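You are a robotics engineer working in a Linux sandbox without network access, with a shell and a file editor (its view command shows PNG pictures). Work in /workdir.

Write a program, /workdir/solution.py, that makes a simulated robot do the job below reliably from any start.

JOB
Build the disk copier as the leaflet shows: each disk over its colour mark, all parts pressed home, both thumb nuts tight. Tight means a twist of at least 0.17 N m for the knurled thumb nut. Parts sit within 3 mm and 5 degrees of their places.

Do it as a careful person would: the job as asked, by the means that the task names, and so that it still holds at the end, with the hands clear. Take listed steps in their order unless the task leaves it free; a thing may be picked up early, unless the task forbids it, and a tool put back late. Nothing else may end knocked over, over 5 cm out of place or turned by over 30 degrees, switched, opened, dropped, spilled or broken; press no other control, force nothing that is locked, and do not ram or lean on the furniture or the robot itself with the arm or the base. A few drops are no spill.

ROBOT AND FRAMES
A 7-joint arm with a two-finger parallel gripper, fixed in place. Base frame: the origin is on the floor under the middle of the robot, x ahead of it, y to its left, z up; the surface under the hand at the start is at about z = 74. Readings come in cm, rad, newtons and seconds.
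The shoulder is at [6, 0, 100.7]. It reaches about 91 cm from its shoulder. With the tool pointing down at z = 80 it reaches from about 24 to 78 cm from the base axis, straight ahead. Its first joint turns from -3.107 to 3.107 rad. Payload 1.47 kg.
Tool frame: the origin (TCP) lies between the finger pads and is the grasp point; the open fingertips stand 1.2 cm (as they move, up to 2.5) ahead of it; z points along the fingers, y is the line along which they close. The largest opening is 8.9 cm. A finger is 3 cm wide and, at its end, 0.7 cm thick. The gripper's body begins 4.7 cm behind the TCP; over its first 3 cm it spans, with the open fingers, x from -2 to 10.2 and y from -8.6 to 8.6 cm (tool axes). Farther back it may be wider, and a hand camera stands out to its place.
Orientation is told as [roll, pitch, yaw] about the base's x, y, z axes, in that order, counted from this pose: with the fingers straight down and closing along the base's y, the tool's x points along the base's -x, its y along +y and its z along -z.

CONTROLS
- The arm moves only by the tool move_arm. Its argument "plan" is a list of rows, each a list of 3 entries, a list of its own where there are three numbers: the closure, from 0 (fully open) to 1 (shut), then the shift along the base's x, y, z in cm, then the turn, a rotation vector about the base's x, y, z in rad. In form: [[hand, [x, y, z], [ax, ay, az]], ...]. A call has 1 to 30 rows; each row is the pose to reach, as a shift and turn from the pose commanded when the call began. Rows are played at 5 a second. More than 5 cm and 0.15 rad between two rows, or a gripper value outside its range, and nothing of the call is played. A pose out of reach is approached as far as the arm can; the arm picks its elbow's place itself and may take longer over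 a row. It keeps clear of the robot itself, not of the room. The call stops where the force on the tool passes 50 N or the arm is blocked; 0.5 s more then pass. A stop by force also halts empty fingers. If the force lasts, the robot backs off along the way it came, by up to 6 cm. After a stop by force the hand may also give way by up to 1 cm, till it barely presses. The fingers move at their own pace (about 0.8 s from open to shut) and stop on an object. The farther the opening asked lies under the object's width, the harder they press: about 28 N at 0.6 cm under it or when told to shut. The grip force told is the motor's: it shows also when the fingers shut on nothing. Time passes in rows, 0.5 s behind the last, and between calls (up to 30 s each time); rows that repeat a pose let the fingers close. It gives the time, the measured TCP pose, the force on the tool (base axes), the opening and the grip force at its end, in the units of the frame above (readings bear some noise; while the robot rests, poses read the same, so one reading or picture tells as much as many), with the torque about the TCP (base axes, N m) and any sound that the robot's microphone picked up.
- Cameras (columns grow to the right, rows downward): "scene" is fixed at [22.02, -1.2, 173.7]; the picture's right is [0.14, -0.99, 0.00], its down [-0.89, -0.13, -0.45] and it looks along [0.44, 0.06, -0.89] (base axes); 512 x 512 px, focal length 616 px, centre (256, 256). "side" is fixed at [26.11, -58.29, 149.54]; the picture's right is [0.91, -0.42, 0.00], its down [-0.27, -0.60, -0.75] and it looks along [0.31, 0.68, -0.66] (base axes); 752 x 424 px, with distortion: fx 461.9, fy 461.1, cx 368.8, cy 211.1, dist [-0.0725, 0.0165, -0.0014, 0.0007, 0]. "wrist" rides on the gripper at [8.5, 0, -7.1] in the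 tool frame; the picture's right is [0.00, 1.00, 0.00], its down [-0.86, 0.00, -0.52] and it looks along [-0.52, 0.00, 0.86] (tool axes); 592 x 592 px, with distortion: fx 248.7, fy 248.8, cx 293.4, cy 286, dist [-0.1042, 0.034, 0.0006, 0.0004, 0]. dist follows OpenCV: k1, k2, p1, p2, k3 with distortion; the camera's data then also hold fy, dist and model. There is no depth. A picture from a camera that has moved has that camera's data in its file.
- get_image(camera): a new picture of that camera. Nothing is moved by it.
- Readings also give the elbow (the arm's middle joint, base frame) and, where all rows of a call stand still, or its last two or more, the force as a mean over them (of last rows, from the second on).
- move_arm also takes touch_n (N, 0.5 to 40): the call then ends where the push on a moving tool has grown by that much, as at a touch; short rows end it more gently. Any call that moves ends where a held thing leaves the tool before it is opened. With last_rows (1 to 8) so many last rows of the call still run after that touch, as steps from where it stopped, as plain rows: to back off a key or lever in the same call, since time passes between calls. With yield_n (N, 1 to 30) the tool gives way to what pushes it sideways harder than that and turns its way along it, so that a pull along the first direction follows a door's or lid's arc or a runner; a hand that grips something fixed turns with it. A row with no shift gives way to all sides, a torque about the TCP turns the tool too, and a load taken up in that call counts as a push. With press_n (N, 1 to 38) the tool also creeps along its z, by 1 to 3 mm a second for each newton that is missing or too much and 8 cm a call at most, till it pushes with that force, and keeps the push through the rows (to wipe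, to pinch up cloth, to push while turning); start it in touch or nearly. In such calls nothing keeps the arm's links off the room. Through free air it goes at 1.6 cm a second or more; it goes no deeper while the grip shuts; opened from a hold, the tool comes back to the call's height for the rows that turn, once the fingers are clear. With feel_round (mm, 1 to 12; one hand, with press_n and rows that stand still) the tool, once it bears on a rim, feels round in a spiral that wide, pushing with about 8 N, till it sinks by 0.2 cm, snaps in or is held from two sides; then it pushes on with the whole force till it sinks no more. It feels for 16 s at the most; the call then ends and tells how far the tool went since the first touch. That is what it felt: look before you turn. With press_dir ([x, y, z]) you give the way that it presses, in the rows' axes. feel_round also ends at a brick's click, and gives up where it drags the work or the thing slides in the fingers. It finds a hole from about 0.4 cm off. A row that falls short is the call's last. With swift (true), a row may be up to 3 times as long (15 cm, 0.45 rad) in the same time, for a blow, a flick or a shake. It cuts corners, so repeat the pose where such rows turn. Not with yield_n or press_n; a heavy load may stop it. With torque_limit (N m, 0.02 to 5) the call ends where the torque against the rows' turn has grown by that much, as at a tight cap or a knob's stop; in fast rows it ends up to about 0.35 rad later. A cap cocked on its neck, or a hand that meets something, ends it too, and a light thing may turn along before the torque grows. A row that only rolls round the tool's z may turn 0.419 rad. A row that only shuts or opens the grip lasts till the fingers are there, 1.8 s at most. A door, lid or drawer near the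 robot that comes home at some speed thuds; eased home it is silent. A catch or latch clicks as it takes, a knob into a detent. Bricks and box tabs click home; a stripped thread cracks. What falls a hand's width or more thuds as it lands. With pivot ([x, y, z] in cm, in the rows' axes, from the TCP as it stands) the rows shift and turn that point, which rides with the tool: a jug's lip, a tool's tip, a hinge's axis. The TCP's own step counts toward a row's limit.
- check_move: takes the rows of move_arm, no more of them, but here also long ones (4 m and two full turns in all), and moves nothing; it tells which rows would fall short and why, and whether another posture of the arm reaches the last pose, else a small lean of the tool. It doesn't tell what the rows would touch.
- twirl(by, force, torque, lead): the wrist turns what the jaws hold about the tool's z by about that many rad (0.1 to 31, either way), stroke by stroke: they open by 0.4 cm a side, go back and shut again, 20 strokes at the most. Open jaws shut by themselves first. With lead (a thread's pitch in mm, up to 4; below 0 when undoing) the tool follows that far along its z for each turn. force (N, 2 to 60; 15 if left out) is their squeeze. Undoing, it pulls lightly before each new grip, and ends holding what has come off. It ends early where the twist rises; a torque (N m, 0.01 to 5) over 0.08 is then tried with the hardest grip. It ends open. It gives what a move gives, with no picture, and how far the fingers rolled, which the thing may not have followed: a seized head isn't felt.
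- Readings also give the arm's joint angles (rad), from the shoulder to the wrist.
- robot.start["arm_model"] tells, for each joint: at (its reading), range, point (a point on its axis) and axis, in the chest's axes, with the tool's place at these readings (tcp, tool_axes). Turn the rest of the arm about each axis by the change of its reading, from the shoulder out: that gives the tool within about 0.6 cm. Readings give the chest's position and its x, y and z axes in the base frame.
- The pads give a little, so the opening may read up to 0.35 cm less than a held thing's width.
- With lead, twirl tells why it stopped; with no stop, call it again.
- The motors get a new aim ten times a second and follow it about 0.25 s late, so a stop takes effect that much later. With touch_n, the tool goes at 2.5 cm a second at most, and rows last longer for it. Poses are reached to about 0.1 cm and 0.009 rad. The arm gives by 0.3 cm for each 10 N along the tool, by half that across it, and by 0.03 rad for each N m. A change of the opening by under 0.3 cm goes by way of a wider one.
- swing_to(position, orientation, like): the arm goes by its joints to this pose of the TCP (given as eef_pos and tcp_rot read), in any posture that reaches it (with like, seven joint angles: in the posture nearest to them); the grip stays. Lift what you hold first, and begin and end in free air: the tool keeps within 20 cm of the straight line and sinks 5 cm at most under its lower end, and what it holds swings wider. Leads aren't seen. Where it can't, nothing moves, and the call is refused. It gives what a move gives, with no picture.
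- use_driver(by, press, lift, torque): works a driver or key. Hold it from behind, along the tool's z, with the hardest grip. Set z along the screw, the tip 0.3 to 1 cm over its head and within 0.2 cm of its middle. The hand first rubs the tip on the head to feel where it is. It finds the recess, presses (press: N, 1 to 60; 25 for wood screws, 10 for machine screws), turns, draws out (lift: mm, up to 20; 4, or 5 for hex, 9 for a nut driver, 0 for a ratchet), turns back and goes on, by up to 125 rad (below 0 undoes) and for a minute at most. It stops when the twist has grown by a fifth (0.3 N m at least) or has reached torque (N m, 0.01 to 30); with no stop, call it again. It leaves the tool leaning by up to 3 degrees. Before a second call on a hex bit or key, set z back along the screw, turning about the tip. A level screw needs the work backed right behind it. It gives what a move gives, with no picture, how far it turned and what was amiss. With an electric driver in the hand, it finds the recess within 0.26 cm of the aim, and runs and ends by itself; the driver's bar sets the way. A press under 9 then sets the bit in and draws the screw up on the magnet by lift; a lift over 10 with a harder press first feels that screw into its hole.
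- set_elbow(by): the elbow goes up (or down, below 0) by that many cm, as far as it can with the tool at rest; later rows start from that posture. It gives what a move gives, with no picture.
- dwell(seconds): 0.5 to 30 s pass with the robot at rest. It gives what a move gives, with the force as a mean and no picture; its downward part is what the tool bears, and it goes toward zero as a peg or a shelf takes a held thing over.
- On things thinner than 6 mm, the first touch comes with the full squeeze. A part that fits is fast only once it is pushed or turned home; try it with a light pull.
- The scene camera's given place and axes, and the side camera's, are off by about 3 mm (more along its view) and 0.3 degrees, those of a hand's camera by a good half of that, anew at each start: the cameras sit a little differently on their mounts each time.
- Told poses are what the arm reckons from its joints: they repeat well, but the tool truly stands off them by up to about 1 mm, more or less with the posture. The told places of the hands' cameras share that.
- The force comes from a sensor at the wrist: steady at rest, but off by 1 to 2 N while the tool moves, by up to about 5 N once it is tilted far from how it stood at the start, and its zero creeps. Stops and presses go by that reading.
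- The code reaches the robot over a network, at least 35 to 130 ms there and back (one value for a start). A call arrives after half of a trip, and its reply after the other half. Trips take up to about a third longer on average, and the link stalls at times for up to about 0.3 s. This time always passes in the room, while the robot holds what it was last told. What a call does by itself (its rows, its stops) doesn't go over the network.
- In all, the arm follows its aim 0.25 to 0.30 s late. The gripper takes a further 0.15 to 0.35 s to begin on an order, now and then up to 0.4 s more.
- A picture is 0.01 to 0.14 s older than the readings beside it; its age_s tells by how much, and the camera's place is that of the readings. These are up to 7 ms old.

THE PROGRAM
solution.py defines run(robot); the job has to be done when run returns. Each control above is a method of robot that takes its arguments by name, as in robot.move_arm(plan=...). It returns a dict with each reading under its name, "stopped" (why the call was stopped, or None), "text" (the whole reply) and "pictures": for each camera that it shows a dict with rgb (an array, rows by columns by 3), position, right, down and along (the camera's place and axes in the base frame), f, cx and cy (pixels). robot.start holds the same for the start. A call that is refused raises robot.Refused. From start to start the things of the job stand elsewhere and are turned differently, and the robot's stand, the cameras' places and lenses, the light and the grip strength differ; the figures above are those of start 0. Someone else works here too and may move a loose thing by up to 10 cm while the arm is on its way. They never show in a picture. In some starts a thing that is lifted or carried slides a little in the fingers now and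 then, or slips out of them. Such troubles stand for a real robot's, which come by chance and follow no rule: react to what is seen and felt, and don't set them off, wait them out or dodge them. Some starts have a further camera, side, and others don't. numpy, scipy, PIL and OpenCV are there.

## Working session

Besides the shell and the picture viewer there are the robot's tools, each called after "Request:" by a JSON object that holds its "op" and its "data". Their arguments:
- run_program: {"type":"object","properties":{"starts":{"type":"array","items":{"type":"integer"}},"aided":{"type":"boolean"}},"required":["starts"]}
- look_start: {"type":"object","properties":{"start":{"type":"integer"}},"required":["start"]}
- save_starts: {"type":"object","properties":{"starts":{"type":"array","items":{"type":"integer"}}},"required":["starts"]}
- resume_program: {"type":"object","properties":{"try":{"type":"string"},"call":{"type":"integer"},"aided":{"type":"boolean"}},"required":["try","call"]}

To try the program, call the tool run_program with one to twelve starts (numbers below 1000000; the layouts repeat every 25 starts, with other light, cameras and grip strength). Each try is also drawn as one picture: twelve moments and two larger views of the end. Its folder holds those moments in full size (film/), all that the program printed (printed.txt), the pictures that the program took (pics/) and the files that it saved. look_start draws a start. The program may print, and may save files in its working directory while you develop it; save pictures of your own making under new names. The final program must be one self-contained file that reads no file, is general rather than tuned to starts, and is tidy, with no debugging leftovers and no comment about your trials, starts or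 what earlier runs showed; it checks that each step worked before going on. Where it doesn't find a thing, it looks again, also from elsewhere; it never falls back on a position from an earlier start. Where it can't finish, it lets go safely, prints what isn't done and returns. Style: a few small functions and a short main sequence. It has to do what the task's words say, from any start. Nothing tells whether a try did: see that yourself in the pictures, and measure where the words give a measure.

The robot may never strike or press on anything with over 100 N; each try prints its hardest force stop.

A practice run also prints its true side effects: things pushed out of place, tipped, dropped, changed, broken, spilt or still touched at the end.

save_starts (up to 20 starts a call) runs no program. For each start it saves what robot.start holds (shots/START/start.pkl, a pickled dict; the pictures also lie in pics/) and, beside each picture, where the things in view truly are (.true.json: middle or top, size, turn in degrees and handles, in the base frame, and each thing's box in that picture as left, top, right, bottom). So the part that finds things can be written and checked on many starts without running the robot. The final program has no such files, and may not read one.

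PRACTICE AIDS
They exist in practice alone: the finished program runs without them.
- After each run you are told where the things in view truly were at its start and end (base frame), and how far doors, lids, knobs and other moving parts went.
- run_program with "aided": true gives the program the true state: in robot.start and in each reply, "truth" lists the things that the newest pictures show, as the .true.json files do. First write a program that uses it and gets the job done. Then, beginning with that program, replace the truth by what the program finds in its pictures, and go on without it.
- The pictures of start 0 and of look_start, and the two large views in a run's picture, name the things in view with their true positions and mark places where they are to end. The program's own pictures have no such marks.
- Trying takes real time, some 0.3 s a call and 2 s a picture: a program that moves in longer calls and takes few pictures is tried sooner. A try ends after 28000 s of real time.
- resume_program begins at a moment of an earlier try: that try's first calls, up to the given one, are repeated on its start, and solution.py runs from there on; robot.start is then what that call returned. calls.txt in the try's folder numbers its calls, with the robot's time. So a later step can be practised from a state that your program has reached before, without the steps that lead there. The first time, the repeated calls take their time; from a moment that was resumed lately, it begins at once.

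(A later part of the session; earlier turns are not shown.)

Request:
{"op": "run_program", "data": {"starts": [326,327,328,333,335,343,346,348], "aided": true}}

```text
start 326: the program ran to its end; ended at 1649 s after 582 calls; force stops 0; side effects: none; picture: runs/028_start326/film.png
truly, at the start (base frame, cm): disk copier base middle [44.3, -4.9, 81.9], turned -46.0 degrees; ribbed guide wall middle [62.7, 17.5, 78.8], turned -89.0 degrees; ribbed guide wall middle [57.2, 17.4, 78.8], turned -89.0 degrees; square case fan middle [39.9, -29.3, 77.0], turned 88.0 degrees; white dust filter middle [51.5, 17.3, 78.3], turned 1.0 degrees; top bar middle [63.0, -6.5, 75.5], turned -82.0 degrees; copier memory module middle [69.3, -30.0, 76.3], turned -90.0 degrees; copier memory module middle [69.3, -34.0, 76.3], turned -90.0 degrees; gold heat sink middle [69.6, -16.8, 75.2], turned -60.0 degrees; black power module middle [52.1, -32.6, 76.7], turned -123.0 degrees; purple boot stick middle [52.8, -24.6, 77.2], turned -90.0 degrees; red disk caddy middle [71.5, 16.4, 80.1], turned -89.0 degrees; orange disk caddy middle [71.4, 23.6, 80.1], turned -89.0 degrees; yellow disk caddy middle [71.6, 11.6, 80.1], turned -89.0 degrees; green disk caddy middle [71.5, 18.8, 80.1], turned -89.0 degrees; blue disk caddy middle [71.5, 14.0, 80.1], turned -89.0 degrees
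truly, at the end (base frame, cm): disk copier base middle [44.3, -4.9, 81.9], turned -46.0 degrees; ribbed guide wall middle [56.5, -3.9, 79.2], turned -180.0 degrees; ribbed guide wall middle [57.8, 17.2, 76.2], turned -89.0 degrees; square case fan middle [39.9, -29.3, 77.0], turned 88.0 degrees; white dust filter middle [37.5, 2.1, 80.4], turned -46.0 degrees; top bar middle [63.0, -6.5, 75.5], turned -82.0 degrees; copier memory module middle [69.3, -30.0, 76.3], turned -90.0 degrees; copier memory module middle [69.3, -34.0, 76.3], turned -90.0 degrees; gold heat sink middle [69.6, -16.8, 75.2], turned -60.0 degrees; black power module middle [52.1, -32.6, 76.7], turned -123.0 degrees; purple boot stick middle [52.8, -24.6, 77.2], turned -90.0 degrees; red disk caddy middle [71.5, 16.4, 80.1], turned -89.0 degrees; orange disk caddy middle [71.4, 23.6, 80.1], turned -89.0 degrees; yellow disk caddy middle [71.6, 11.6, 80.1], turned -89.0 degrees; green disk caddy middle [71.5, 18.8, 80.1], turned -89.0 degrees; blue disk caddy middle [71.5, 14.0, 80.1], turned -89.0 degrees
dust filter ok
Trouble with the front wall: dev drop.
Trouble with the back wall: dev drop.
Trouble with the back wall: the fingers did not get the back wall.
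Trouble with the back wall: the back wall is not where it was.
Trouble with the front wall: the back wall could not be fitted.
Trouble with the back wall: the fingers did not get the back wall.
Trouble with the back wall: the back wall was not found.
Trouble with the back wall: the back wall was not found.
Trouble with the front wall: the back wall could not be fitted.
front wall FAILED

start 327: the program ran to its end; ended at 1063 s after 497 calls; force stops 0; side effects: none; picture: runs/028_start327/film.png
truly, at the start (base frame, cm): disk copier base middle [43.4, -10.6, 81.9], turned -180.0 degrees; ribbed guide wall middle [61.5, 11.9, 78.8], turned -94.0 degrees; ribbed guide wall middle [56.0, 12.2, 78.8], turned -94.0 degrees; square case fan middle [42.2, -22.0, 77.0], turned 77.0 degrees; white dust filter middle [50.3, 12.6, 78.3], turned -4.0 degrees; top bar middle [65.5, -11.3, 75.5], turned -85.0 degrees; copier memory module middle [69.3, -35.0, 76.3], turned -90.0 degrees; copier memory module middle [69.3, -39.0, 76.3], turned -90.0 degrees; gold heat sink middle [57.0, -46.7, 75.2], turned -7.0 degrees; black power module middle [64.5, -6.7, 76.7], turned 171.0 degrees; purple boot stick middle [52.8, -29.6, 77.2], turned -90.0 degrees; red disk caddy middle [70.2, 10.1, 80.1], turned -94.0 degrees; orange disk caddy middle [70.6, 17.3, 80.1], turned -94.0 degrees; yellow disk caddy middle [69.9, 5.3, 80.1], turned -94.0 degrees; green disk caddy middle [70.3, 12.5, 80.1], turned -94.0 degrees; blue disk caddy middle [70.0, 7.7, 80.1], turned -94.0 degrees
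truly, at the end (base frame, cm): disk copier base middle [43.4, -10.6, 81.9], turned -180.0 degrees; ribbed guide wall middle [44.2, -14.1, 79.4], turned -180.0 degrees; ribbed guide wall middle [56.3, -37.6, 76.2], turned 136.0 degrees; square case fan middle [42.2, -22.0, 77.0], turned 77.0 degrees; white dust filter middle [53.2, -10.5, 80.4], turned -179.0 degrees; top bar middle [65.5, -11.3, 75.5], turned -85.0 degrees; copier memory module middle [69.3, -35.0, 76.3], turned -90.0 degrees; copier memory module middle [69.3, -39.0, 76.3], turned -90.0 degrees; gold heat sink middle [57.0, -46.7, 75.2], turned -7.0 degrees; black power module middle [64.5, -6.7, 76.7], turned 171.0 degrees; purple boot stick middle [52.8, -29.6, 77.2], turned -90.0 degrees; red disk caddy middle [70.2, 10.1, 80.1], turned -94.0 degrees; orange disk caddy middle [70.6, 17.3, 80.1], turned -94.0 degrees; yellow disk caddy middle [69.8, 5.3, 80.1], turned -94.0 degrees; green disk caddy middle [70.3, 12.5, 80.1], turned -94.0 degrees; blue disk caddy middle [70.0, 7.7, 80.1], turned -94.0 degrees
dust filter ok
Trouble with the front wall: dev drop.
Trouble with the back wall: dev drop.
Trouble with the front wall: the fingers cannot get at the front wall.
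Trouble with the front wall: the fingers cannot get at the front wall.
front wall FAILED

start 328: the program ran to its end; ended at 1138 s after 412 calls; force stops 0; side effects: none; picture: runs/028_start328/film.png
truly, at the start (base frame, cm): disk copier base middle [46.6, -2.4, 81.9], turned -2.0 degrees; ribbed guide wall middle [62.7, 21.2, 78.8], turned -89.0 degrees; ribbed guide wall middle [57.2, 21.2, 78.8], turned -89.0 degrees; square case fan middle [63.0, -45.2, 77.0], turned -64.0 degrees; white dust filter middle [51.5, 21.1, 78.3], turned 1.0 degrees; top bar middle [71.2, -1.4, 75.5], turned -94.0 degrees; copier memory module middle [69.3, -25.0, 76.3], turned -91.0 degrees; copier memory module middle [69.3, -29.0, 76.3], turned -91.0 degrees; gold heat sink middle [77.6, -26.1, 75.0], turned 21.0 degrees; black power module middle [60.4, -14.9, 75.5], turned 26.0 degrees; purple boot stick middle [52.9, -19.3, 77.2], turned -91.0 degrees; red disk caddy middle [71.5, 20.1, 80.1], turned -89.0 degrees; orange disk caddy middle [71.4, 27.3, 80.1], turned -89.0 degrees; yellow disk caddy middle [71.5, 15.3, 80.1], turned -89.0 degrees; green disk caddy middle [71.4, 22.5, 80.1], turned -89.0 degrees; blue disk caddy middle [71.5, 17.7, 80.1], turned -89.0 degrees
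truly, at the end (base frame, cm): disk copier base middle [46.6, -2.4, 81.9], turned -2.0 degrees; ribbed guide wall middle [62.7, 21.2, 78.8], turned -89.0 degrees; ribbed guide wall middle [57.2, 21.2, 78.8], turned -89.0 degrees; square case fan middle [63.0, -45.2, 77.0], turned -64.0 degrees; white dust filter middle [51.5, 21.1, 78.3], turned 1.0 degrees; top bar middle [71.2, -1.4, 75.5], turned -94.0 degrees; copier memory module middle [51.5, -2.6, 78.0], turned -2.0 degrees; copier memory module middle [54.1, -2.6, 78.2], turned -2.0 degrees; gold heat sink middle [56.5, 0.1, 77.7], turned 88.0 degrees; black power module middle [56.3, -5.5, 77.6], turned 178.0 degrees; purple boot stick middle [52.9, -19.3, 77.2], turned -91.0 degrees; red disk caddy middle [71.5, 20.1, 80.1], turned -89.0 degrees; orange disk caddy middle [71.4, 27.3, 80.1], turned -89.0 degrees; yellow disk caddy middle [71.5, 15.3, 80.1], turned -89.0 degrees; green disk caddy middle [71.4, 22.5, 80.1], turned -89.0 degrees; blue disk caddy middle [71.5, 17.7, 80.1], turned -89.0 degrees
power module ok
heat sink ok
outer memory ok
inner memory ok
Trouble with the inner memory: the inner memory does not go home.
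Trouble with the inner memory: the inner memory was not found.
Trouble with the inner memory: the inner memory was not found.
inner memory FAILED

start 333: the program ran to its end; ended at 921 s after 392 calls; force stops 0; side effects: none; picture: runs/028_start333/film.png
truly, at the start (base frame, cm): disk copier base middle [36.5, 11.8, 81.9], turned -173.0 degrees; ribbed guide wall middle [62.5, 27.6, 78.8], turned -90.0 degrees; ribbed guide wall middle [57.0, 27.6, 78.8], turned -90.0 degrees; square case fan middle [49.3, -0.6, 77.0], turned -40.0 degrees; white dust filter middle [51.3, 27.6, 78.3], turned 0.0 degrees; top bar middle [68.4, 2.2, 75.5], turned -94.0 degrees; copier memory module middle [62.5, -23.0, 76.3], turned -92.0 degrees; copier memory module middle [62.4, -27.0, 76.3], turned -92.0 degrees; gold heat sink middle [63.8, 14.1, 75.2], turned -45.0 degrees; black power module middle [61.6, 4.4, 74.9], turned 80.0 degrees; purple boot stick middle [46.2, -16.9, 77.2], turned -92.0 degrees; red disk caddy middle [71.3, 26.4, 80.1], turned -90.0 degrees; orange disk caddy middle [71.3, 33.6, 80.1], turned -90.0 degrees; yellow disk caddy middle [71.3, 21.6, 80.1], turned -90.0 degrees; green disk caddy middle [71.3, 28.8, 80.1], turned -90.0 degrees; blue disk caddy middle [71.3, 24.0, 80.1], turned -90.0 degrees
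truly, at the end (base frame, cm): disk copier base middle [36.5, 11.8, 81.9], turned -173.0 degrees; ribbed guide wall middle [37.7, 8.4, 79.4], turned -173.0 degrees; ribbed guide wall middle [49.4, -25.0, 76.2], turned -180.0 degrees; square case fan middle [49.3, -0.6, 77.0], turned -40.0 degrees; white dust filter middle [46.2, 13.0, 80.4], turned -173.0 degrees; top bar middle [68.4, 2.2, 75.5], turned -94.0 degrees; copier memory module middle [62.5, -23.0, 76.3], turned -92.0 degrees; copier memory module middle [62.4, -27.0, 76.3], turned -92.0 degrees; gold heat sink middle [55.2, 5.2, 75.0], turned 45.0 degrees; black power module middle [61.6, 4.4, 74.9], turned 80.0 degrees; purple boot stick middle [46.2, -16.9, 77.2], turned -92.0 degrees; red disk caddy middle [71.3, 26.4, 80.1], turned -90.0 degrees; orange disk caddy middle [71.3, 33.6, 80.1], turned -90.0 degrees; yellow disk caddy middle [71.3, 21.6, 80.1], turned -90.0 degrees; green disk caddy middle [71.3, 28.8, 80.1], turned -90.0 degrees; blue disk caddy middle [71.3, 24.0, 80.1], turned -90.0 degrees
dust filter ok
Trouble with the front wall: dev drop.
Trouble with the back wall: dev drop.
Trouble with the front wall: the fingers cannot get at the front wall.
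Trouble with the front wall: the fingers cannot get at the front wall.
front wall FAILED

start 335: the program ran to its end; ended at 1455 s after 626 calls; force stops 0; side effects: none; picture: runs/028_start335/film.png
truly, at the start (base frame, cm): disk copier base middle [43.7, 5.8, 81.9], turned 4.0 degrees; ribbed guide wall middle [62.5, 22.6, 78.8], turned -90.0 degrees; ribbed guide wall middle [57.0, 22.6, 78.8], turned -90.0 degrees; square case fan middle [44.7, -7.8, 77.0], turned -78.0 degrees; white dust filter middle [51.3, 22.6, 78.3], turned 0.0 degrees; top bar middle [65.4, -1.0, 75.5], turned -85.0 degrees; copier memory module middle [64.3, -25.2, 76.3], turned -91.0 degrees; copier memory module middle [64.2, -29.2, 76.3], turned -91.0 degrees; gold heat sink middle [46.7, -35.6, 75.0], turned 63.0 degrees; black power module middle [70.7, -5.2, 75.1], turned 7.0 degrees; purple boot stick middle [47.9, -19.3, 77.2], turned -91.0 degrees; red disk caddy middle [71.3, 21.4, 80.1], turned -90.0 degrees; orange disk caddy middle [71.3, 28.6, 80.1], turned -90.0 degrees; yellow disk caddy middle [71.3, 16.6, 80.1], turned -90.0 degrees; green disk caddy middle [71.3, 23.8, 80.1], turned -90.0 degrees; blue disk caddy middle [71.3, 19.0, 80.1], turned -90.0 degrees
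truly, at the end (base frame, cm): disk copier base middle [43.7, 5.8, 81.9], turned 4.0 degrees; ribbed guide wall middle [42.8, 9.2, 79.4], turned 4.0 degrees; ribbed guide wall middle [52.9, -24.8, 76.2], turned 136.0 degrees; square case fan middle [44.7, -7.8, 77.0], turned -78.0 degrees; white dust filter middle [34.0, 5.1, 80.4], turned 4.0 degrees; top bar middle [65.4, -1.0, 75.5], turned -85.0 degrees; copier memory module middle [64.3, -25.2, 76.3], turned -91.0 degrees; copier memory module middle [64.2, -29.2, 76.3], turned -91.0 degrees; gold heat sink middle [46.7, -35.6, 75.0], turned 63.0 degrees; black power module middle [70.7, -5.2, 75.1], turned 7.0 degrees; purple boot stick middle [47.9, -19.3, 77.2], turned -91.0 degrees; red disk caddy middle [71.3, 21.4, 80.1], turned -90.0 degrees; orange disk caddy middle [71.3, 28.6, 80.1], turned -90.0 degrees; yellow disk caddy middle [71.3, 16.6, 80.1], turned -90.0 degrees; green disk caddy middle [71.3, 23.8, 80.1], turned -90.0 degrees; blue disk caddy middle [71.3, 19.0, 80.1], turned -90.0 degrees
dust filter ok
Trouble with the front wall: dev drop.
Trouble with the back wall: dev drop.
Trouble with the back wall: the back wall is not where it was.
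Trouble with the front wall: the fingers cannot get at the front wall.
Trouble with the front wall: the fingers did not get the front wall.
front wall FAILED

start 343: the program ran to its end; ended at 541 s after 268 calls; force stops 0; side effects: none; picture: runs/028_start343/film.png
truly, at the start (base frame, cm): disk copier base middle [38.6, -5.1, 81.9], turned -7.0 degrees; ribbed guide wall middle [62.5, 22.6, 78.8], turned -90.0 degrees; ribbed guide wall middle [57.0, 22.6, 78.8], turned -90.0 degrees; square case fan middle [59.2, 2.2, 77.0], turned -93.0 degrees; white dust filter middle [51.3, 22.6, 78.3], turned 0.0 degrees; top bar middle [69.0, -0.3, 75.5], turned -88.0 degrees; copier memory module middle [69.1, -24.8, 76.3], turned -88.0 degrees; copier memory module middle [69.2, -28.8, 76.3], turned -88.0 degrees; gold heat sink middle [61.4, 8.8, 75.0], turned -70.0 degrees; black power module middle [68.2, -12.6, 76.7], turned 164.0 degrees; purple boot stick middle [52.4, -19.9, 77.2], turned -88.0 degrees; red disk caddy middle [71.3, 21.4, 80.1], turned -90.0 degrees; orange disk caddy middle [71.3, 28.6, 80.1], turned -90.0 degrees; yellow disk caddy middle [71.3, 16.6, 80.1], turned -90.0 degrees; green disk caddy middle [71.3, 23.8, 80.1], turned -90.0 degrees; blue disk caddy middle [71.3, 19.0, 80.1], turned -90.0 degrees
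truly, at the end (base frame, cm): disk copier base middle [38.6, -5.0, 81.9], turned -7.0 degrees; ribbed guide wall middle [62.5, 22.6, 78.8], turned -90.0 degrees; ribbed guide wall middle [57.0, 22.6, 78.8], turned -90.0 degrees; square case fan middle [59.2, 2.2, 77.0], turned -93.0 degrees; white dust filter middle [51.3, 22.6, 78.3], turned 0.0 degrees; top bar middle [69.0, -0.3, 75.5], turned -88.0 degrees; copier memory module middle [43.6, -5.6, 78.1], turned -7.0 degrees; copier memory module middle [46.1, -5.9, 78.2], turned -7.0 degrees; gold heat sink middle [48.7, -3.4, 77.7], turned -97.0 degrees; black power module middle [48.0, -9.0, 77.6], turned -7.0 degrees; purple boot stick middle [52.4, -19.9, 77.2], turned -88.0 degrees; red disk caddy middle [71.3, 21.4, 80.1], turned -90.0 degrees; orange disk caddy middle [71.3, 28.6, 80.1], turned -90.0 degrees; yellow disk caddy middle [71.3, 16.6, 80.1], turned -90.0 degrees; green disk caddy middle [71.3, 23.8, 80.1], turned -90.0 degrees; blue disk caddy middle [71.3, 19.0, 80.1], turned -90.0 degrees
power module ok
heat sink ok
Trouble with the outer memory: it slipped out of the fingers.
outer memory ok
inner memory ok
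Trouble with the inner memory: the inner memory does not go home.
Trouble with the inner memory: the inner memory does not go home.
Trouble with the inner memory: the inner memory does not go home.
inner memory FAILED

start 346: the program ran to its end; ended at 1766 s after 643 calls; force stops 0; side effects: none; picture: runs/028_start346/film.png
truly, at the start (base frame, cm): disk copier base middle [58.1, -1.2, 81.9], turned -89.0 degrees; ribbed guide wall middle [59.6, 22.5, 78.8], turned -88.0 degrees; ribbed guide wall middle [54.1, 22.3, 78.8], turned -88.0 degrees; square case fan middle [39.1, 5.0, 77.0], turned 158.0 degrees; white dust filter middle [48.4, 22.2, 78.3], turned 2.0 degrees; top bar middle [69.6, -0.5, 75.5], turned -92.0 degrees; copier memory module middle [69.1, -26.0, 76.3], turned -92.0 degrees; copier memory module middle [69.0, -30.0, 76.3], turned -92.0 degrees; gold heat sink middle [46.5, 9.1, 75.0], turned -13.0 degrees; black power module middle [70.8, -3.0, 76.7], turned -65.0 degrees; purple boot stick middle [52.7, -20.1, 77.2], turned -92.0 degrees; red disk caddy middle [68.4, 21.6, 80.1], turned -88.0 degrees; orange disk caddy middle [68.2, 28.8, 80.1], turned -88.0 degrees; yellow disk caddy middle [68.5, 16.8, 80.1], turned -88.0 degrees; green disk caddy middle [68.3, 24.0, 80.1], turned -88.0 degrees; blue disk caddy middle [68.5, 19.2, 80.1], turned -88.0 degrees
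truly, at the end (base frame, cm): disk copier base middle [58.1, -1.2, 81.9], turned -89.0 degrees; ribbed guide wall middle [46.7, -10.1, 79.2], turned -180.0 degrees; ribbed guide wall middle [54.6, 22.4, 76.2], turned -88.0 degrees; square case fan middle [39.1, 5.0, 77.0], turned 158.0 degrees; white dust filter middle [57.9, 8.6, 80.4], turned 91.0 degrees; top bar middle [69.6, -0.5, 75.5], turned -92.0 degrees; copier memory module middle [69.1, -26.0, 76.3], turned -92.0 degrees; copier memory module middle [69.0, -30.0, 76.3], turned -92.0 degrees; gold heat sink middle [44.8, -4.2, 75.0], turned 45.0 degrees; black power module middle [70.8, -3.0, 76.7], turned -65.0 degrees; purple boot stick middle [52.7, -20.1, 77.2], turned -92.0 degrees; red disk caddy middle [68.4, 21.6, 80.1], turned -88.0 degrees; orange disk caddy middle [68.2, 28.8, 80.1], turned -88.0 degrees; yellow disk caddy middle [68.5, 16.8, 80.1], turned -88.0 degrees; green disk caddy middle [68.3, 24.0, 80.1], turned -88.0 degrees; blue disk caddy middle [68.5, 19.2, 80.1], turned -88.0 degrees
dust filter ok
Trouble with the front wall: dev drop.
Trouble with the back wall: dev drop.
Trouble with the back wall: the back wall is not where it was.
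Trouble with the back wall: the back wall does not go in.
Trouble with the front wall: the back wall could not be fitted.
Trouble with the back wall: the back wall is not where it was.
Trouble with the back wall: the back wall was not found.
Trouble with the back wall: the back wall was not found.
Trouble with the front wall: the back wall could not be fitted.
front wall FAILED

start 348: the program ran to its end; ended at 1417 s after 532 calls; force stops 0; side effects: none; picture: runs/028_start348/film.png
truly, at the start (base frame, cm): disk copier base middle [57.7, -9.9, 81.9], turned -90.0 degrees; ribbed guide wall middle [62.5, 12.6, 78.8], turned -90.0 degrees; ribbed guide wall middle [57.0, 12.6, 78.8], turned -90.0 degrees; square case fan middle [46.8, -10.7, 77.0], turned -16.0 degrees; white dust filter middle [51.3, 12.6, 78.3], turned 0.0 degrees; top bar middle [69.6, -9.6, 75.5], turned -91.0 degrees; copier memory module middle [67.5, -33.9, 76.3], turned -89.0 degrees; copier memory module middle [67.6, -37.9, 76.3], turned -89.0 degrees; gold heat sink middle [46.8, -4.5, 75.0], turned 108.0 degrees; black power module middle [66.1, -47.4, 74.9], turned -28.0 degrees; purple boot stick middle [50.9, -28.7, 77.2], turned -89.0 degrees; red disk caddy middle [71.3, 11.4, 80.1], turned -90.0 degrees; orange disk caddy middle [71.3, 18.6, 80.1], turned -90.0 degrees; yellow disk caddy middle [71.3, 6.6, 80.1], turned -90.0 degrees; green disk caddy middle [71.3, 13.8, 80.1], turned -90.0 degrees; blue disk caddy middle [71.3, 9.0, 80.1], turned -90.0 degrees
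truly, at the end (base frame, cm): disk copier base middle [57.7, -9.9, 81.9], turned -90.0 degrees; ribbed guide wall middle [65.0, 13.0, 79.5], turned -90.0 degrees; ribbed guide wall middle [57.5, 13.0, 76.2], turned -90.0 degrees; square case fan middle [46.8, -10.7, 77.0], turned -16.0 degrees; white dust filter middle [57.8, -0.1, 80.4], turned -91.0 degrees; top bar middle [69.6, -9.6, 75.5], turned -91.0 degrees; copier memory module middle [67.5, -33.9, 76.3], turned -89.0 degrees; copier memory module middle [67.6, -37.9, 76.3], turned -89.0 degrees; gold heat sink middle [46.8, -4.5, 75.0], turned 108.0 degrees; black power module middle [66.1, -47.4, 74.9], turned -28.0 degrees; purple boot stick middle [50.9, -28.7, 77.2], turned -89.0 degrees; red disk caddy middle [71.3, 11.4, 80.1], turned -90.0 degrees; orange disk caddy middle [71.3, 18.6, 80.1], turned -90.0 degrees; yellow disk caddy middle [71.3, 6.6, 80.1], turned -90.0 degrees; green disk caddy middle [71.3, 13.8, 80.1], turned -90.0 degrees; blue disk caddy middle [71.4, 9.0, 80.1], turned -90.0 degrees
dust filter ok
Trouble with the front wall: dev drop.
Trouble with the back wall: dev drop.
Trouble with the back wall: the fingers cannot get at the back wall.
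Trouble with the back wall: the fingers cannot get at the back wall.
Trouble with the front wall: the back wall could not be fitted.
Trouble with the back wall: the fingers cannot get at the back wall.
Trouble with the back wall: the fingers cannot get at the back wall.
Trouble with the back wall: the fingers did not get the back wall.
Trouble with the front wall: the back wall could not be fitted.
front wall FAILED
Trouble with the back wall: the fingers did not get the back wall.
Trouble with the back wall: the fingers did not get the back wall.
Trouble with the back wall: the fingers cannot get at the back wall.
back wall FAILED
```

```bash
cd /workdir; for s in 326 327 333 335 346 348; do echo "=== $s"; grep -h "^STEP\|^DROP\|^FOUND\|^PLAN\|^ASIDE\|^ENDS\|^PRINT\|^RESULT\|thud" runs/028_start$s/log.txt | sed -n '4,$p' | sed 's/ cpu.*//; s/  #\([0-9]*\) move_arm.*heard/  #\1 heard/' | cut -c1-150 | head -42; done
```

```text
=== 326
STEP front wall call 35
PLAN front wall 2.56 0.8 [-0.0, -0.2, 6.11, 0.0, 0.0, -180.0] 0
DROP front wall 2
  #45 heard: thud
PRINT Trouble with the front wall: dev drop.
FOUND front wall [62.22, 17.28, 76.95, 96.81, 0.61, -89.59] None T [-0.08, -0.06, -0.03] yaw -0.4 tilt 90
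PLAN front wall inf 0 None None
ASIDE front wall
PLAN front wall inf 0 None None
PLAN front wall inf 0 None None
PLAN front wall inf 0 None None
STEP back wall call 103
PLAN back wall 2.98 0.8 [-0.0, -0.2, 8.71, 0.0, 0.0, -180.0] 0
DROP back wall 2
  #115 heard: thud
PRINT Trouble with the back wall: dev drop.
FOUND back wall [54.35, 17.66, 77.28, 90.04, -0.17, 90.29] None T [0.05, -0.09, 0.02] yaw -0.3 tilt 90
PLAN back wall inf 0 None None
ASIDE back wall
PLAN back wall inf 0 None None
PLAN back wall 8.76 8.8 [-0.18, 1.03, 4.4, 90.0, 0.0, -120.0] 3
PRINT Trouble with the back wall: the fingers did not get the back wall.
FOUND back wall [54.38, 17.66, 77.21, 90.0, -0.0, 90.39] None T [0.02, -0.09, 0.09] yaw -0.4 tilt 90
PLAN back wall inf 0 None None
ASIDE back wall
PLAN back wall inf 0 None None
PLAN back wall 9.26 8.8 [0.18, 1.03, 4.4, -90.0, 0.0, -60.0] 14
ENDS back wall [56.61, -8.36, 79.2, -90.0, -90.0, 0.0]
ENDS -> [56.75, 0.41, 79.18, -82.46, 89.97, -172.98] T [-0.01, 0.08, 0.02] yaw -7.0 tilt 90
PLAN back wall inf 0 None None
ASIDE back wall
PLAN back wall 11.48 0.8 [-5.12, -0.2, 5.81, 0.0, -52.5, 0.0] 0
PRINT Trouble with the back wall: the back wall is not where it was.
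PRINT Trouble with the front wall: the back wall could not be fitted.
FOUND front wall [53.46, 17.2, 76.01, -90.0, 0.0, -89.47] None T [-0.06, -0.04, -0.01] yaw 0.5 tilt 90
PLAN front wall inf 0 None None
ASIDE front wall
PLAN front wall inf 0 None None
PLAN front wall inf 0 None None
PLAN front wall inf 0 None None
STEP back wall call 327
PLAN back wall inf 0 None None
=== 327
STEP front wall call 36
PLAN front wall 2.56 0.8 [-0.0, -0.2, 6.11, 0.0, 0.0, -180.0] 0
DROP front wall 1
  #46 heard: thud
PRINT Trouble with the front wall: dev drop.
FOUND front wall [61.01, 11.9, 76.92, 96.86, 0.57, -93.92] None T [-0.08, -0.01, -0.0] yaw -0.1 tilt 90
PLAN front wall inf 0 None None
ASIDE front wall
PLAN front wall inf 0 None None
PLAN front wall inf 0 None None
PLAN front wall inf 0 None None
STEP back wall call 104
PLAN back wall 2.98 0.8 [-0.0, -0.2, 8.71, 0.0, 0.0, 0.0] 0
DROP back wall 3
  #113 heard: thud
PRINT Trouble with the back wall: dev drop.
FOUND back wall [63.94, 12.34, 76.85, 85.51, -0.94, -95.99] None T [0.14, 0.1, -0.4] yaw -0.0 tilt 90
PLAN back wall inf 0 None None
ASIDE back wall
PLAN back wall inf 0 None None
PLAN back wall 13.74 8.8 [-3.58, 1.14, 4.4, 90.0, 0.0, -120.0] 14
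ENDS back wall [41.14, 0.49, 79.2, -0.0, 90.0, 0.0]
ENDS -> [41.21, 0.46, 79.19, -76.85, 89.99, -81.66] T [0.02, 0.01, 0.0] yaw -12.3 tilt 90
PLAN back wall 8.23 0.8 [-1.23, -0.2, 8.46, 0.0, 37.5, 180.0] 0
ASIDE back wall
PLAN back wall 8.07 0.8 [-1.06, -0.2, 9.14, 0.0, 45.0, 180.0] 0
PLAN back wall 2.99 0.8 [-0.0, -0.2, 8.71, 0.0, 0.0, 0.0] 0
PLAN front wall inf 0 None None
ASIDE front wall
PLAN front wall inf 0 None None
PLAN front wall inf 0 None None
PLAN front wall inf 0 None None
PRINT Trouble with the front wall: the fingers cannot get at the front wall.
FOUND front wall [52.14, 12.46, 76.01, -90.0, -0.0, -94.23] None T [-0.03, 0.07, -0.01] yaw 0.2 tilt 90
PLAN front wall inf 0 None None
ASIDE front wall
PLAN front wall inf 0 None None
PLAN front wall inf 0 None None
PLAN front wall 11.81 8.8 [-0.18, -1.33, 4.4, 90.0, 0.0, -7.5] 3
ENDS front wall [59.37, -34.46, 76.0, -90.0, 0.0, 135.0]
ENDS -> [59.28, -34.45, 76.02, -90.0, -0.0, 135.89] T [0.09, 0.11, -0.02] yaw 0.1 tilt 90
PLAN front wall inf 0 None None
=== 333
STEP front wall call 23
PLAN front wall 2.56 0.8 [-0.0, -0.2, 6.11, 0.0, 0.0, -180.0] 0
DROP front wall 2
  #34 heard: thud
PRINT Trouble with the front wall: dev drop.
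FOUND front wall [53.32, 27.62, 75.99, -90.0, -0.0, -90.74] None T [-0.12, 0.14, 0.01] yaw -0.3 tilt 90
PLAN front wall inf 0 None None
ASIDE front wall
PLAN front wall inf 0 None None
PLAN front wall inf 0 None None
PLAN front wall inf 0 None None
ASIDE heat sink
PLAN heat sink 9.98 2.4 [-2.04, 0.0, 2.71, 0.0, 67.5, -180.0] 10
PLAN front wall inf 0 None None
ASIDE front wall
PLAN front wall inf 0 None None
PLAN front wall inf 0 None None
PLAN front wall inf 0 None None
ASIDE heat sink
PLAN heat sink 2.3 2.4 [-0.0, 0.0, 3.05, 0.0, 0.0, -180.0] 15
PLAN front wall inf 0 None None
ASIDE front wall
PLAN front wall inf 0 None None
PLAN front wall inf 0 None None
PLAN front wall inf 0 None None
ASIDE heat sink
PLAN heat sink 2.3 2.4 [-0.0, 0.0, 3.05, 0.0, 0.0, 0.0] 41
PLAN front wall inf 0 None None
ASIDE front wall
PLAN front wall inf 0 None None
PLAN front wall inf 0 None None
PLAN front wall inf 0 None None
STEP back wall call 141
PLAN back wall 2.97 0.8 [-0.0, -0.2, 8.71, 0.0, 0.0, 0.0] 0
DROP back wall 2
  #153 heard: thud
PRINT Trouble with the back wall: dev drop.
FOUND back wall [54.99, 27.74, 77.2, 90.0, -0.0, 89.03] None T [-0.08, 0.13, 0.1] yaw -0.0 tilt 90
PLAN back wall inf 0 None None
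ASIDE back wall
PLAN back wall inf 0 None None
PLAN back wall 13.95 8.8 [-3.28, 1.36, 4.4, 90.0, 0.0, -112.5] 2
=== 335
STEP front wall call 22
PLAN front wall 2.56 0.8 [-0.0, -0.2, 6.11, 0.0, 0.0, 0.0] 0
DROP front wall 2
  #32 heard: thud
PRINT Trouble with the front wall: dev drop.
FOUND front wall [53.1, 22.81, 76.0, -90.0, 0.0, -89.7] None T [-0.0, -0.03, -0.0] yaw -0.3 tilt 90
PLAN front wall inf 0 None None
ASIDE front wall
PLAN front wall inf 0 None None
PLAN front wall inf 0 None None
PLAN front wall inf 0 None None
STEP back wall call 95
PLAN back wall 2.98 0.8 [-0.0, -0.2, 8.71, 0.0, 0.0, -180.0] 0
DROP back wall 3
  #107 heard: thud
PRINT Trouble with the back wall: dev drop.
FOUND back wall [54.05, 22.84, 77.2, 90.0, -0.0, 90.34] None T [0.05, -0.06, 0.1] yaw -0.3 tilt 90
PLAN back wall inf 0 None None
ASIDE back wall
PLAN back wall inf 0 None None
PLAN back wall 9.09 8.8 [0.09, 1.19, 4.4, -90.0, 0.0, 37.5] 10
ENDS back wall [58.42, -3.46, 79.2, 135.0, 90.0, 0.0]
ENDS -> [52.32, -9.79, 79.17, -60.67, -89.99, -74.58] T [-0.0, -0.05, 0.03] yaw 28.6 tilt 90
PLAN back wall 7.02 0.8 [0.83, -0.2, 8.77, -0.0, -37.5, 180.0] 0
ASIDE back wall
PLAN back wall 7.97 0.8 [0.83, -0.2, 8.77, -0.0, -37.5, 180.0] 0
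PRINT Trouble with the back wall: the back wall is not where it was.
FOUND back wall [62.71, 22.64, 74.34, 0.73, -0.11, -90.02] rack T [0.05, -0.05, 0.06] yaw 0.0 tilt 1
PLAN back wall 3.03 0.8 [-0.0, -0.2, 8.71, 0.0, 0.0, -180.0] 0
PLAN front wall inf 0 None None
ASIDE front wall
PLAN front wall inf 0 None None
PLAN front wall inf 0 None None
PLAN front wall 16.74 8.8 [-0.07, -1.36, 4.4, 90.0, 0.0, 7.5] 2
ENDS front wall [54.31, -24.23, 75.99, -90.0, 0.0, 135.0]
ENDS -> [54.4, -24.2, 75.97, -90.0, 0.01, 134.73] T [0.03, 0.0, 0.03] yaw 0.3 tilt 90
PLAN front wall inf 0 None None
ASIDE front wall
PLAN front wall inf 0 None None
PLAN front wall inf 0 None None
PLAN front wall 16.92 8.8 [-0.07, -1.36, 4.4, 90.0, 0.0, 7.5] 2
ENDS front wall [54.31, -24.23, 75.99, -90.0, 0.0, 135.0]
=== 346
STEP front wall call 26
PLAN front wall 2.56 0.8 [-0.0, -0.2, 6.11, 0.0, 0.0, -180.0] 0
DROP front wall 3
  #36 heard: thud
PRINT Trouble with the front wall: dev drop.
FOUND front wall [59.0, 22.51, 76.4, 90.0, 0.0, -88.96] None T [0.1, -0.03, 0.0] yaw -0.0 tilt 90
PLAN front wall inf 0 None None
ASIDE front wall
PLAN front wall inf 0 None None
PLAN front wall inf 0 None None
PLAN front wall inf 0 None None
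ASIDE heat sink
PLAN heat sink 2.31 2.4 [-0.0, 0.0, 3.05, 0.0, 0.0, -180.0] 40
PLAN front wall inf 0 None None
ASIDE front wall
PLAN front wall inf 0 None None
PLAN front wall inf 0 None None
PLAN front wall inf 0 None None
ASIDE heat sink
PLAN heat sink 2.3 2.4 [-0.0, 0.0, 3.05, 0.0, 0.0, -180.0] 15
PLAN front wall inf 0 None None
ASIDE front wall
PLAN front wall inf 0 None None
PLAN front wall inf 0 None None
PLAN front wall inf 0 None None
STEP back wall call 125
PLAN back wall 2.97 0.8 [-0.0, -0.2, 8.71, 0.0, 0.0, -180.0] 0
DROP back wall 1
  #135 heard: thud
PRINT Trouble with the back wall: dev drop.
FOUND back wall [51.0, 22.21, 77.21, 90.0, 0.0, 90.92] None T [0.1, -0.08, 0.09] yaw 0.1 tilt 90
PLAN back wall inf 0 None None
ASIDE back wall
PLAN back wall inf 0 None None
PLAN back wall 11.04 8.8 [0.45, 1.38, 4.4, -90.0, 0.0, -67.5] 20
ENDS back wall [47.29, -14.42, 79.2, -90.0, -90.0, 0.0]
ENDS -> [47.27, -5.61, 79.18, -95.44, 89.98, 174.08] T [0.06, -0.09, 0.02] yaw 6.9 tilt 90
PLAN back wall 7.03 0.8 [-0.83, -0.2, 8.77, 0.0, -37.5, 0.0] 0
ASIDE back wall
PLAN back wall 7.95 0.8 [-0.88, -0.2, 9.93, 0.0, -30.0, 0.0] 0
PRINT Trouble with the back wall: the back wall is not where it was.
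FOUND back wall [47.25, -5.6, 79.19, -94.92, 89.99, 174.72] None T [0.07, -0.1, 0.01] yaw 6.3 tilt 90
=== 348
STEP front wall call 23
PLAN front wall 2.56 0.8 [-0.0, -0.2, 6.11, 0.0, 0.0, 0.0] 0
DROP front wall 3
  #33 heard: thud
PRINT Trouble with the front wall: dev drop.
FOUND front wall [61.91, 12.87, 76.93, 97.03, 0.27, -90.43] None T [-0.07, 0.09, 0.01] yaw 0.4 tilt 90
PLAN front wall inf 0 None None
ASIDE front wall
PLAN front wall inf 0 None None
PLAN front wall inf 0 None None
PLAN front wall inf 0 None None
STEP back wall call 92
PLAN back wall 2.97 0.8 [-0.0, -0.2, 8.71, 0.0, 0.0, 0.0] 0
DROP back wall 2
  #101 heard: thud
PRINT Trouble with the back wall: dev drop.
FOUND back wall [62.94, 13.04, 76.25, -34.71, 1.32, -90.09] None T [-0.38, 0.05, -0.48] yaw 0.1 tilt 35
PLAN back wall inf 0 None None
ASIDE back wall
PLAN back wall inf 0 None None
PLAN back wall inf 0 None None
PLAN back wall inf 0 None None
PRINT Trouble with the back wall: the fingers cannot get at the back wall.
FOUND back wall [62.94, 13.02, 76.23, -34.73, 1.17, -90.01] None T [-0.38, 0.06, -0.46] yaw 0.0 tilt 35
PLAN back wall inf 0 None None
ASIDE back wall
PLAN back wall inf 0 None None
PLAN back wall inf 0 None None
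PLAN back wall inf 0 None None
PRINT Trouble with the back wall: the fingers cannot get at the back wall.
PRINT Trouble with the front wall: the back wall could not be fitted.
FOUND front wall [61.89, 12.89, 76.4, 90.0, 0.0, -90.45] None T [0.01, 0.07, 0.0] yaw 0.5 tilt 90
PLAN front wall inf 0 None None
ASIDE front wall
PLAN front wall inf 0 None None
PLAN front wall inf 0 None None
PLAN front wall inf 0 None None
STEP back wall call 276
PLAN back wall inf 0 None None
ASIDE back wall
PLAN back wall inf 0 None None
PLAN back wall inf 0 None None
```

```bash
cd /workdir && grep -A200 "STEP inner" runs/028_start343/log.txt | sed -n '26,85p' | sed 's/ M \[[^]]*\]//; s/ J \[.*//' | cut -c1-190; echo; grep -B12 -A3 "SLIP\|slipped" runs/028_start343/log.txt | sed 's/ M \[[^]]*\]//; s/ J \[.*//' | cut -c1-220
```

```text
  #132 move_arm {'touch_n': 6, 'n': 3, 'd': [-0.01, 0.02, -0.0]} t 258.4 [44.2, -5.98, 83.61] F [-0.2, -0.1, -0.6] o 0.32 25.4
  #133 move_arm {'touch_n': 4, 'n': 11, 'd': [0.0, -0.0, -2.2]} t 260.9 [44.18, -5.92, 81.75] F [0.0, -0.9, -1.2] o 0.32 25.4 heard: snap stopped in row 9: touch the 
lowered [-0.01, -0.01, 0.13, -0.25, -0.16, -0.07]
  #134 move_arm {'n': 3, 'd': [0.0, 0.0, 0.0]} t 262.1 [44.2, -5.91, 81.89] F [-0.3, -0.2, -0.3] o 0.81 0.1
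  #135 move_arm {'n': 3, 'd': [0.0, 0.0, 0.0]} t 263.7 [43.72, -5.85, 81.62] F [-9.1, 0.8, -1.5] o 2.44 0.1
  #136 move_arm {'n': 3, 'd': [0.0, 0.0, 0.0]} t 265.9 [43.54, -5.81, 81.54] F [-2.9, 0.1, -1.0] o 2.92 0.1
  #137 move_arm {'n': 3, 'd': [0.0, 0.0, 0.0]} t 267.5 [43.39, -5.81, 81.45] F [-6.9, 0.7, -1.0] o 3.31 0.1
  #138 move_arm {'n': 3, 'd': [0.0, 0.0, 0.0]} t 269.2 [43.85, -5.86, 81.72] F [2.5, -0.6, -0.3] o 0.92 1.8
  #139 move_arm {'n': 3, 'd': [0.0, 0.0, 0.0]} t 270.4 [43.85, -5.86, 81.72] F [2.6, -0.5, -0.3] o 0.92 1.4
  #140 move_arm {'n': 4, 'd': [0.0, 0.0, 2.53]} t 271.8 [44.2, -5.89, 84.35] F [0.0, -0.1, -0.3] o 0.87 0.1 heard: pop
RESULT inner memory ok
  #141 move_arm {'n': 30, 'd': [-9.94, -2.63, 11.58]} t 278.4 [34.27, -8.52, 95.89] F [0.0, -0.2, -0.4] o 0.87 0.0
  #142 move_arm {'n': 4, 'd': [-0.36, -0.08, 0.06]} t 279.8 [33.89, -8.62, 96.02] F [0.0, -0.3, -0.3] o 0.87 0.1
  #143 swing_to {} t 281.0 [33.94, -8.65, 95.94] F [-0.1, -0.2, -0.5] o 0.87 0.1
  #144 swing_to {} t 282.1 [33.93, -8.62, 95.95] F [-0.1, -0.3, -0.1] o 0.87 0.1
  #145 pic wrist
  #146 move_arm {'n': 16, 'd': [8.51, -1.06, 0.0]} t 285.9 [42.47, -9.71, 95.92] F [0.0, -0.2, -0.3] o 0.87 0.0
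  #147 swing_to {} t 287.0 [42.43, -9.73, 95.9] F [0.0, -0.2, -0.2] o 0.87 0.0
  #148 pic wrist
  #149 move_arm {'n': 15, 'd': [1.17, 8.06, 0.0]} t 290.7 [43.64, -1.61, 95.91] F [0.0, -0.1, -0.4] o 0.87 0.1
  #150 pic wrist
  #151 move_arm {'n': 16, 'd': [-8.46, 1.41, 0.0]} t 294.6 [35.15, -0.28, 95.94] F [0.0, 0.0, -0.3] o 0.87 0.0
  #152 swing_to {} t 295.7 [35.09, -0.25, 95.92] F [0.0, -0.1, -0.4] o 0.87 0.0
  #153 pic wrist
refit base [0.02, -0.0, 0.0, -0.02, -0.02, 0.05] 0.84 1981 T [-0.09, 0.04, -0.05] yaw -0.3 tilt 0
refit power module [-0.18, 0.02, 0.06, 0.66, 6.42, -0.05] 0.72 350 T [-0.17, -0.02, -0.06] yaw -0.3 tilt 0
refit heat sink [0.01, 0.03, 0.02, 0.57, -0.73, -0.03] 0.82 1277 T [-0.05, -0.01, -0.02] yaw 89.7 tilt 0
refit outer memory [-0.4, -0.22, 0.05, -3.12, 7.24, 0.14] 0.75 847 T [0.19, 0.12, -0.04] yaw -0.4 tilt 0
refit inner memory [0.32, -0.05, 0.02, -0.05, -4.05, -0.18] 0.59 914 T [-0.86, 0.07, -0.12] yaw -0.1 tilt 26
STEP inner memory call 153
  #154 move_arm {'n': 10, 'd': [9.12, -5.46, -2.0]} t 300.1 [44.25, -5.72, 93.92] F [-0.2, -0.1, -0.4] o 0.87 0.2
  #155 move_arm {'n': 3, 'd': [0.0, 0.0, 0.0]} t 301.6 [44.25, -5.72, 93.92] F [-0.2, -0.2, -0.5] o 0.0 23.0
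  #156 move_arm {'n': 6, 'd': [0.0, 0.0, -9.27]} t 303.5 [44.23, -5.67, 84.69] F [0.1, 0.1, -0.3] o 0.0 23.3
  #157 move_arm {'touch_n': 4, 'n': 13, 'd': [0.0, 0.0, -3.0]} t 306.6 [44.26, -5.68, 81.66] F [0.0, 0.1, -0.4] o 0.0 22.4
  #158 move_arm {'touch_n': 20, 'n': 19, 'd': [0.0, 0.0, -2.5]} t 309.5 [44.42, -5.67, 81.14] F [-0.1, -0.1, 3.5] o 0.0 22.9 stopped in row 12: touch the
  #159 move_arm {'n': 3, 'd': [0.0, 0.0, 3.51]} t 310.7 [44.23, -5.68, 84.46] F [0.0, -0.2, -0.5] o 0.0 22.5
pressed -1.0144751051755918
PRINT Trouble with the inner memory: the inner memory does not go home.
  #160 move_arm {'n': 3, 'd': [0.0, 0.0, 0.0]} t 312.1 [44.24, -5.69, 84.46] F [0.1, -0.1, -0.2] o 0.39 0.1
  #161 move_arm {'n': 6, 'd': [0.0, 0.0, 5.0]} t 313.9 [44.3, -5.65, 89.55] F [0.1, 0.0, -0.2] o 0.39 0.0
  #162 move_arm {'n': 5, 'd': [0.0, 0.0, 4.23]} t 315.5 [44.27, -5.68, 93.7] F [0.0, 0.0, -0.6] o 0.39 0.2
  #163 swing_to {} t 316.3 [44.26, -5.69, 93.91] F [0.1, -0.1, -0.2] o 0.39 0.1
AGAIN inner memory call 163
  #164 move_arm {'n': 30, 'd': [0.18, 3.19, 3.45]} t 322.9 [44.39, -2.54, 97.32] F [-0.2, -0.3, -0.1] o 0.39 0.2
  #165 move_arm {'n': 2, 'd': [0.0, 0.0, 0.0]} t 323.9 [44.39, -2.54, 97.31] F [-0.2, -0.2, -0.2] o 0.39 0.1
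  #166 swing_to {} t 325.0 [44.42, -2.51, 97.37] F [0.1, -0.8, -0.2] o 0.39 0.1
  #167 swing_to {} t 326.0 [44.43, -2.48, 97.35] F [0.1, 0.0, -0.1] o 0.39 0.2
  #168 pic wrist
  #169 move_arm {'n': 30, 'd': [18.36, 8.07, 1.08]} t 332.8 [62.85, 5.55, 98.43] F [-0.2, -0.1, -0.2] o 0.39 0.1
  #170 move_arm {'n': 9, 'd': [3.03, 2.34, -1.08]} t 335.2 [65.82, 7.95, 97.35] F [0.0, -0.1, -0.3] o 0.39 0.1
  #171 swing_to {} t 336.2 [65.81, 7.97, 97.33] F [0.1, 0.1, -0.2] o 0.39 0.1
  #172 pic wrist
  #173 move_arm {'n': 30, 'd': [0.51, -21.67, 0.01]} t 342.9 [66.31, -13.73, 97.37] F [-0.1, 0.1, -0.4] o 0.39 0.0
  #174 move_arm {'n': 12, 'd': [-1.46, -6.71, -0.01]} t 345.9 [64.86, -20.5, 97.36] F [0.0, 0.0, -0.3] o 0.39 0.1
  #175 swing_to {} t 347.0 [64.85, -20.48, 97.33] F [0.1, -0.1, -0.6] o 0.39 0.0
  #176 swing_to {} t 348.1 [64.86, -20.45, 97.35] F [0.1, -0.1, -0.4] o 0.39 0.0
  #177 swing_to {} t 349.1 [64.89, -20.42, 97.37] F [-0.1, -0.1, -0.4] o 0.39 0.0
  #178 pic wrist
  #179 move_arm {'n': 30, 'd': [3.81, -4.02, -2.3]} t 355.8 [68.75, -24.43, 95.05] F [-0.1, -0.2, -0.3] o 0.39 0.0
  #180 move_arm {'n': 8, 'd': [0.69, -0.55, -0.32]} t 358.0 [69.35, -25.05, 94.71] F [0.0, -0.1, -0.1] o 0.39 0.1

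  #45 swing_to {} t 86.4 [68.38, -28.79, 94.3] F [0.3, -0.3, 0.0] o 2.88 0.0
  #46 move_arm {'n': 3, 'd': [0.0, 0.0, 0.0]} t 88.2 [68.38, -28.79, 94.3] F [0.3, -0.3, -0.1] o 1.08 0.1
  #47 pic wrist
refit tray [0.03, -0.1, 0.0, -0.0, -0.0, 0.02] 0.94 167
refit outer memory [-0.01, 0.01, 0.0, 0.0, -0.05, -0.0] 0.68 212 T [-0.0, -0.01, -0.0] yaw -0.0 tilt 1
  #48 move_arm {'n': 7, 'd': [-0.09, -0.02, -13.11]} t 90.4 [68.28, -28.78, 81.2] F [0.2, -0.3, 0.0] o 1.08 0.1
  #49 pic wrist
refit tray [-0.02, 0.01, -0.0, -0.01, -0.01, -0.03] 0.88 310
refit outer memory [-0.03, 0.01, 0.0, -0.02, -0.05, -0.01] 0.63 414 T [-0.03, -0.06, -0.0] yaw 0.0 tilt 1
  #50 move_arm {'touch_n': 6, 'n': 5, 'd': [0.02, 0.05, -2.07]} t 92.6 [68.27, -28.79, 79.2] F [0.0, -0.4, -0.1] o 1.08 0.1
  #51 move_arm {'n': 3, 'd': [0.0, 0.0, 0.0]} t 94.4 [68.28, -28.77, 79.08] F [0.2, -0.4, -0.1] o 0.32 25.0
  #52 move_arm {'n': 6, 'd': [0.0, 0.0, 2.5]} t 96.4 [68.36, -28.78, 81.62] F [0.2, -0.3, -0.1] o 0.0 22.7 stopped in row 6: the held thing left the tool; the commanded pose is now the measured one
PRINT Trouble with the outer memory: it slipped out of the fingers.
  #53 move_arm {'n': 3, 'd': [0.0, 0.0, 0.0]} t 98.0 [68.35, -28.78, 81.62] F [0.3, -0.3, 0.0] o 0.39 0.1
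  #54 move_arm {'n': 6, 'd': [0.0, 0.0, 5.0]} t 99.8 [68.38, -28.72, 86.66] F [0.3, -0.3, -0.1] o 0.39 0.0
  #55 move_arm {'n': 6, 'd': [0.0, 0.0, 7.65]} t 101.6 [68.34, -28.79, 94.28] F [0.3, -0.3, -0.1] o 0.39 0.1
```

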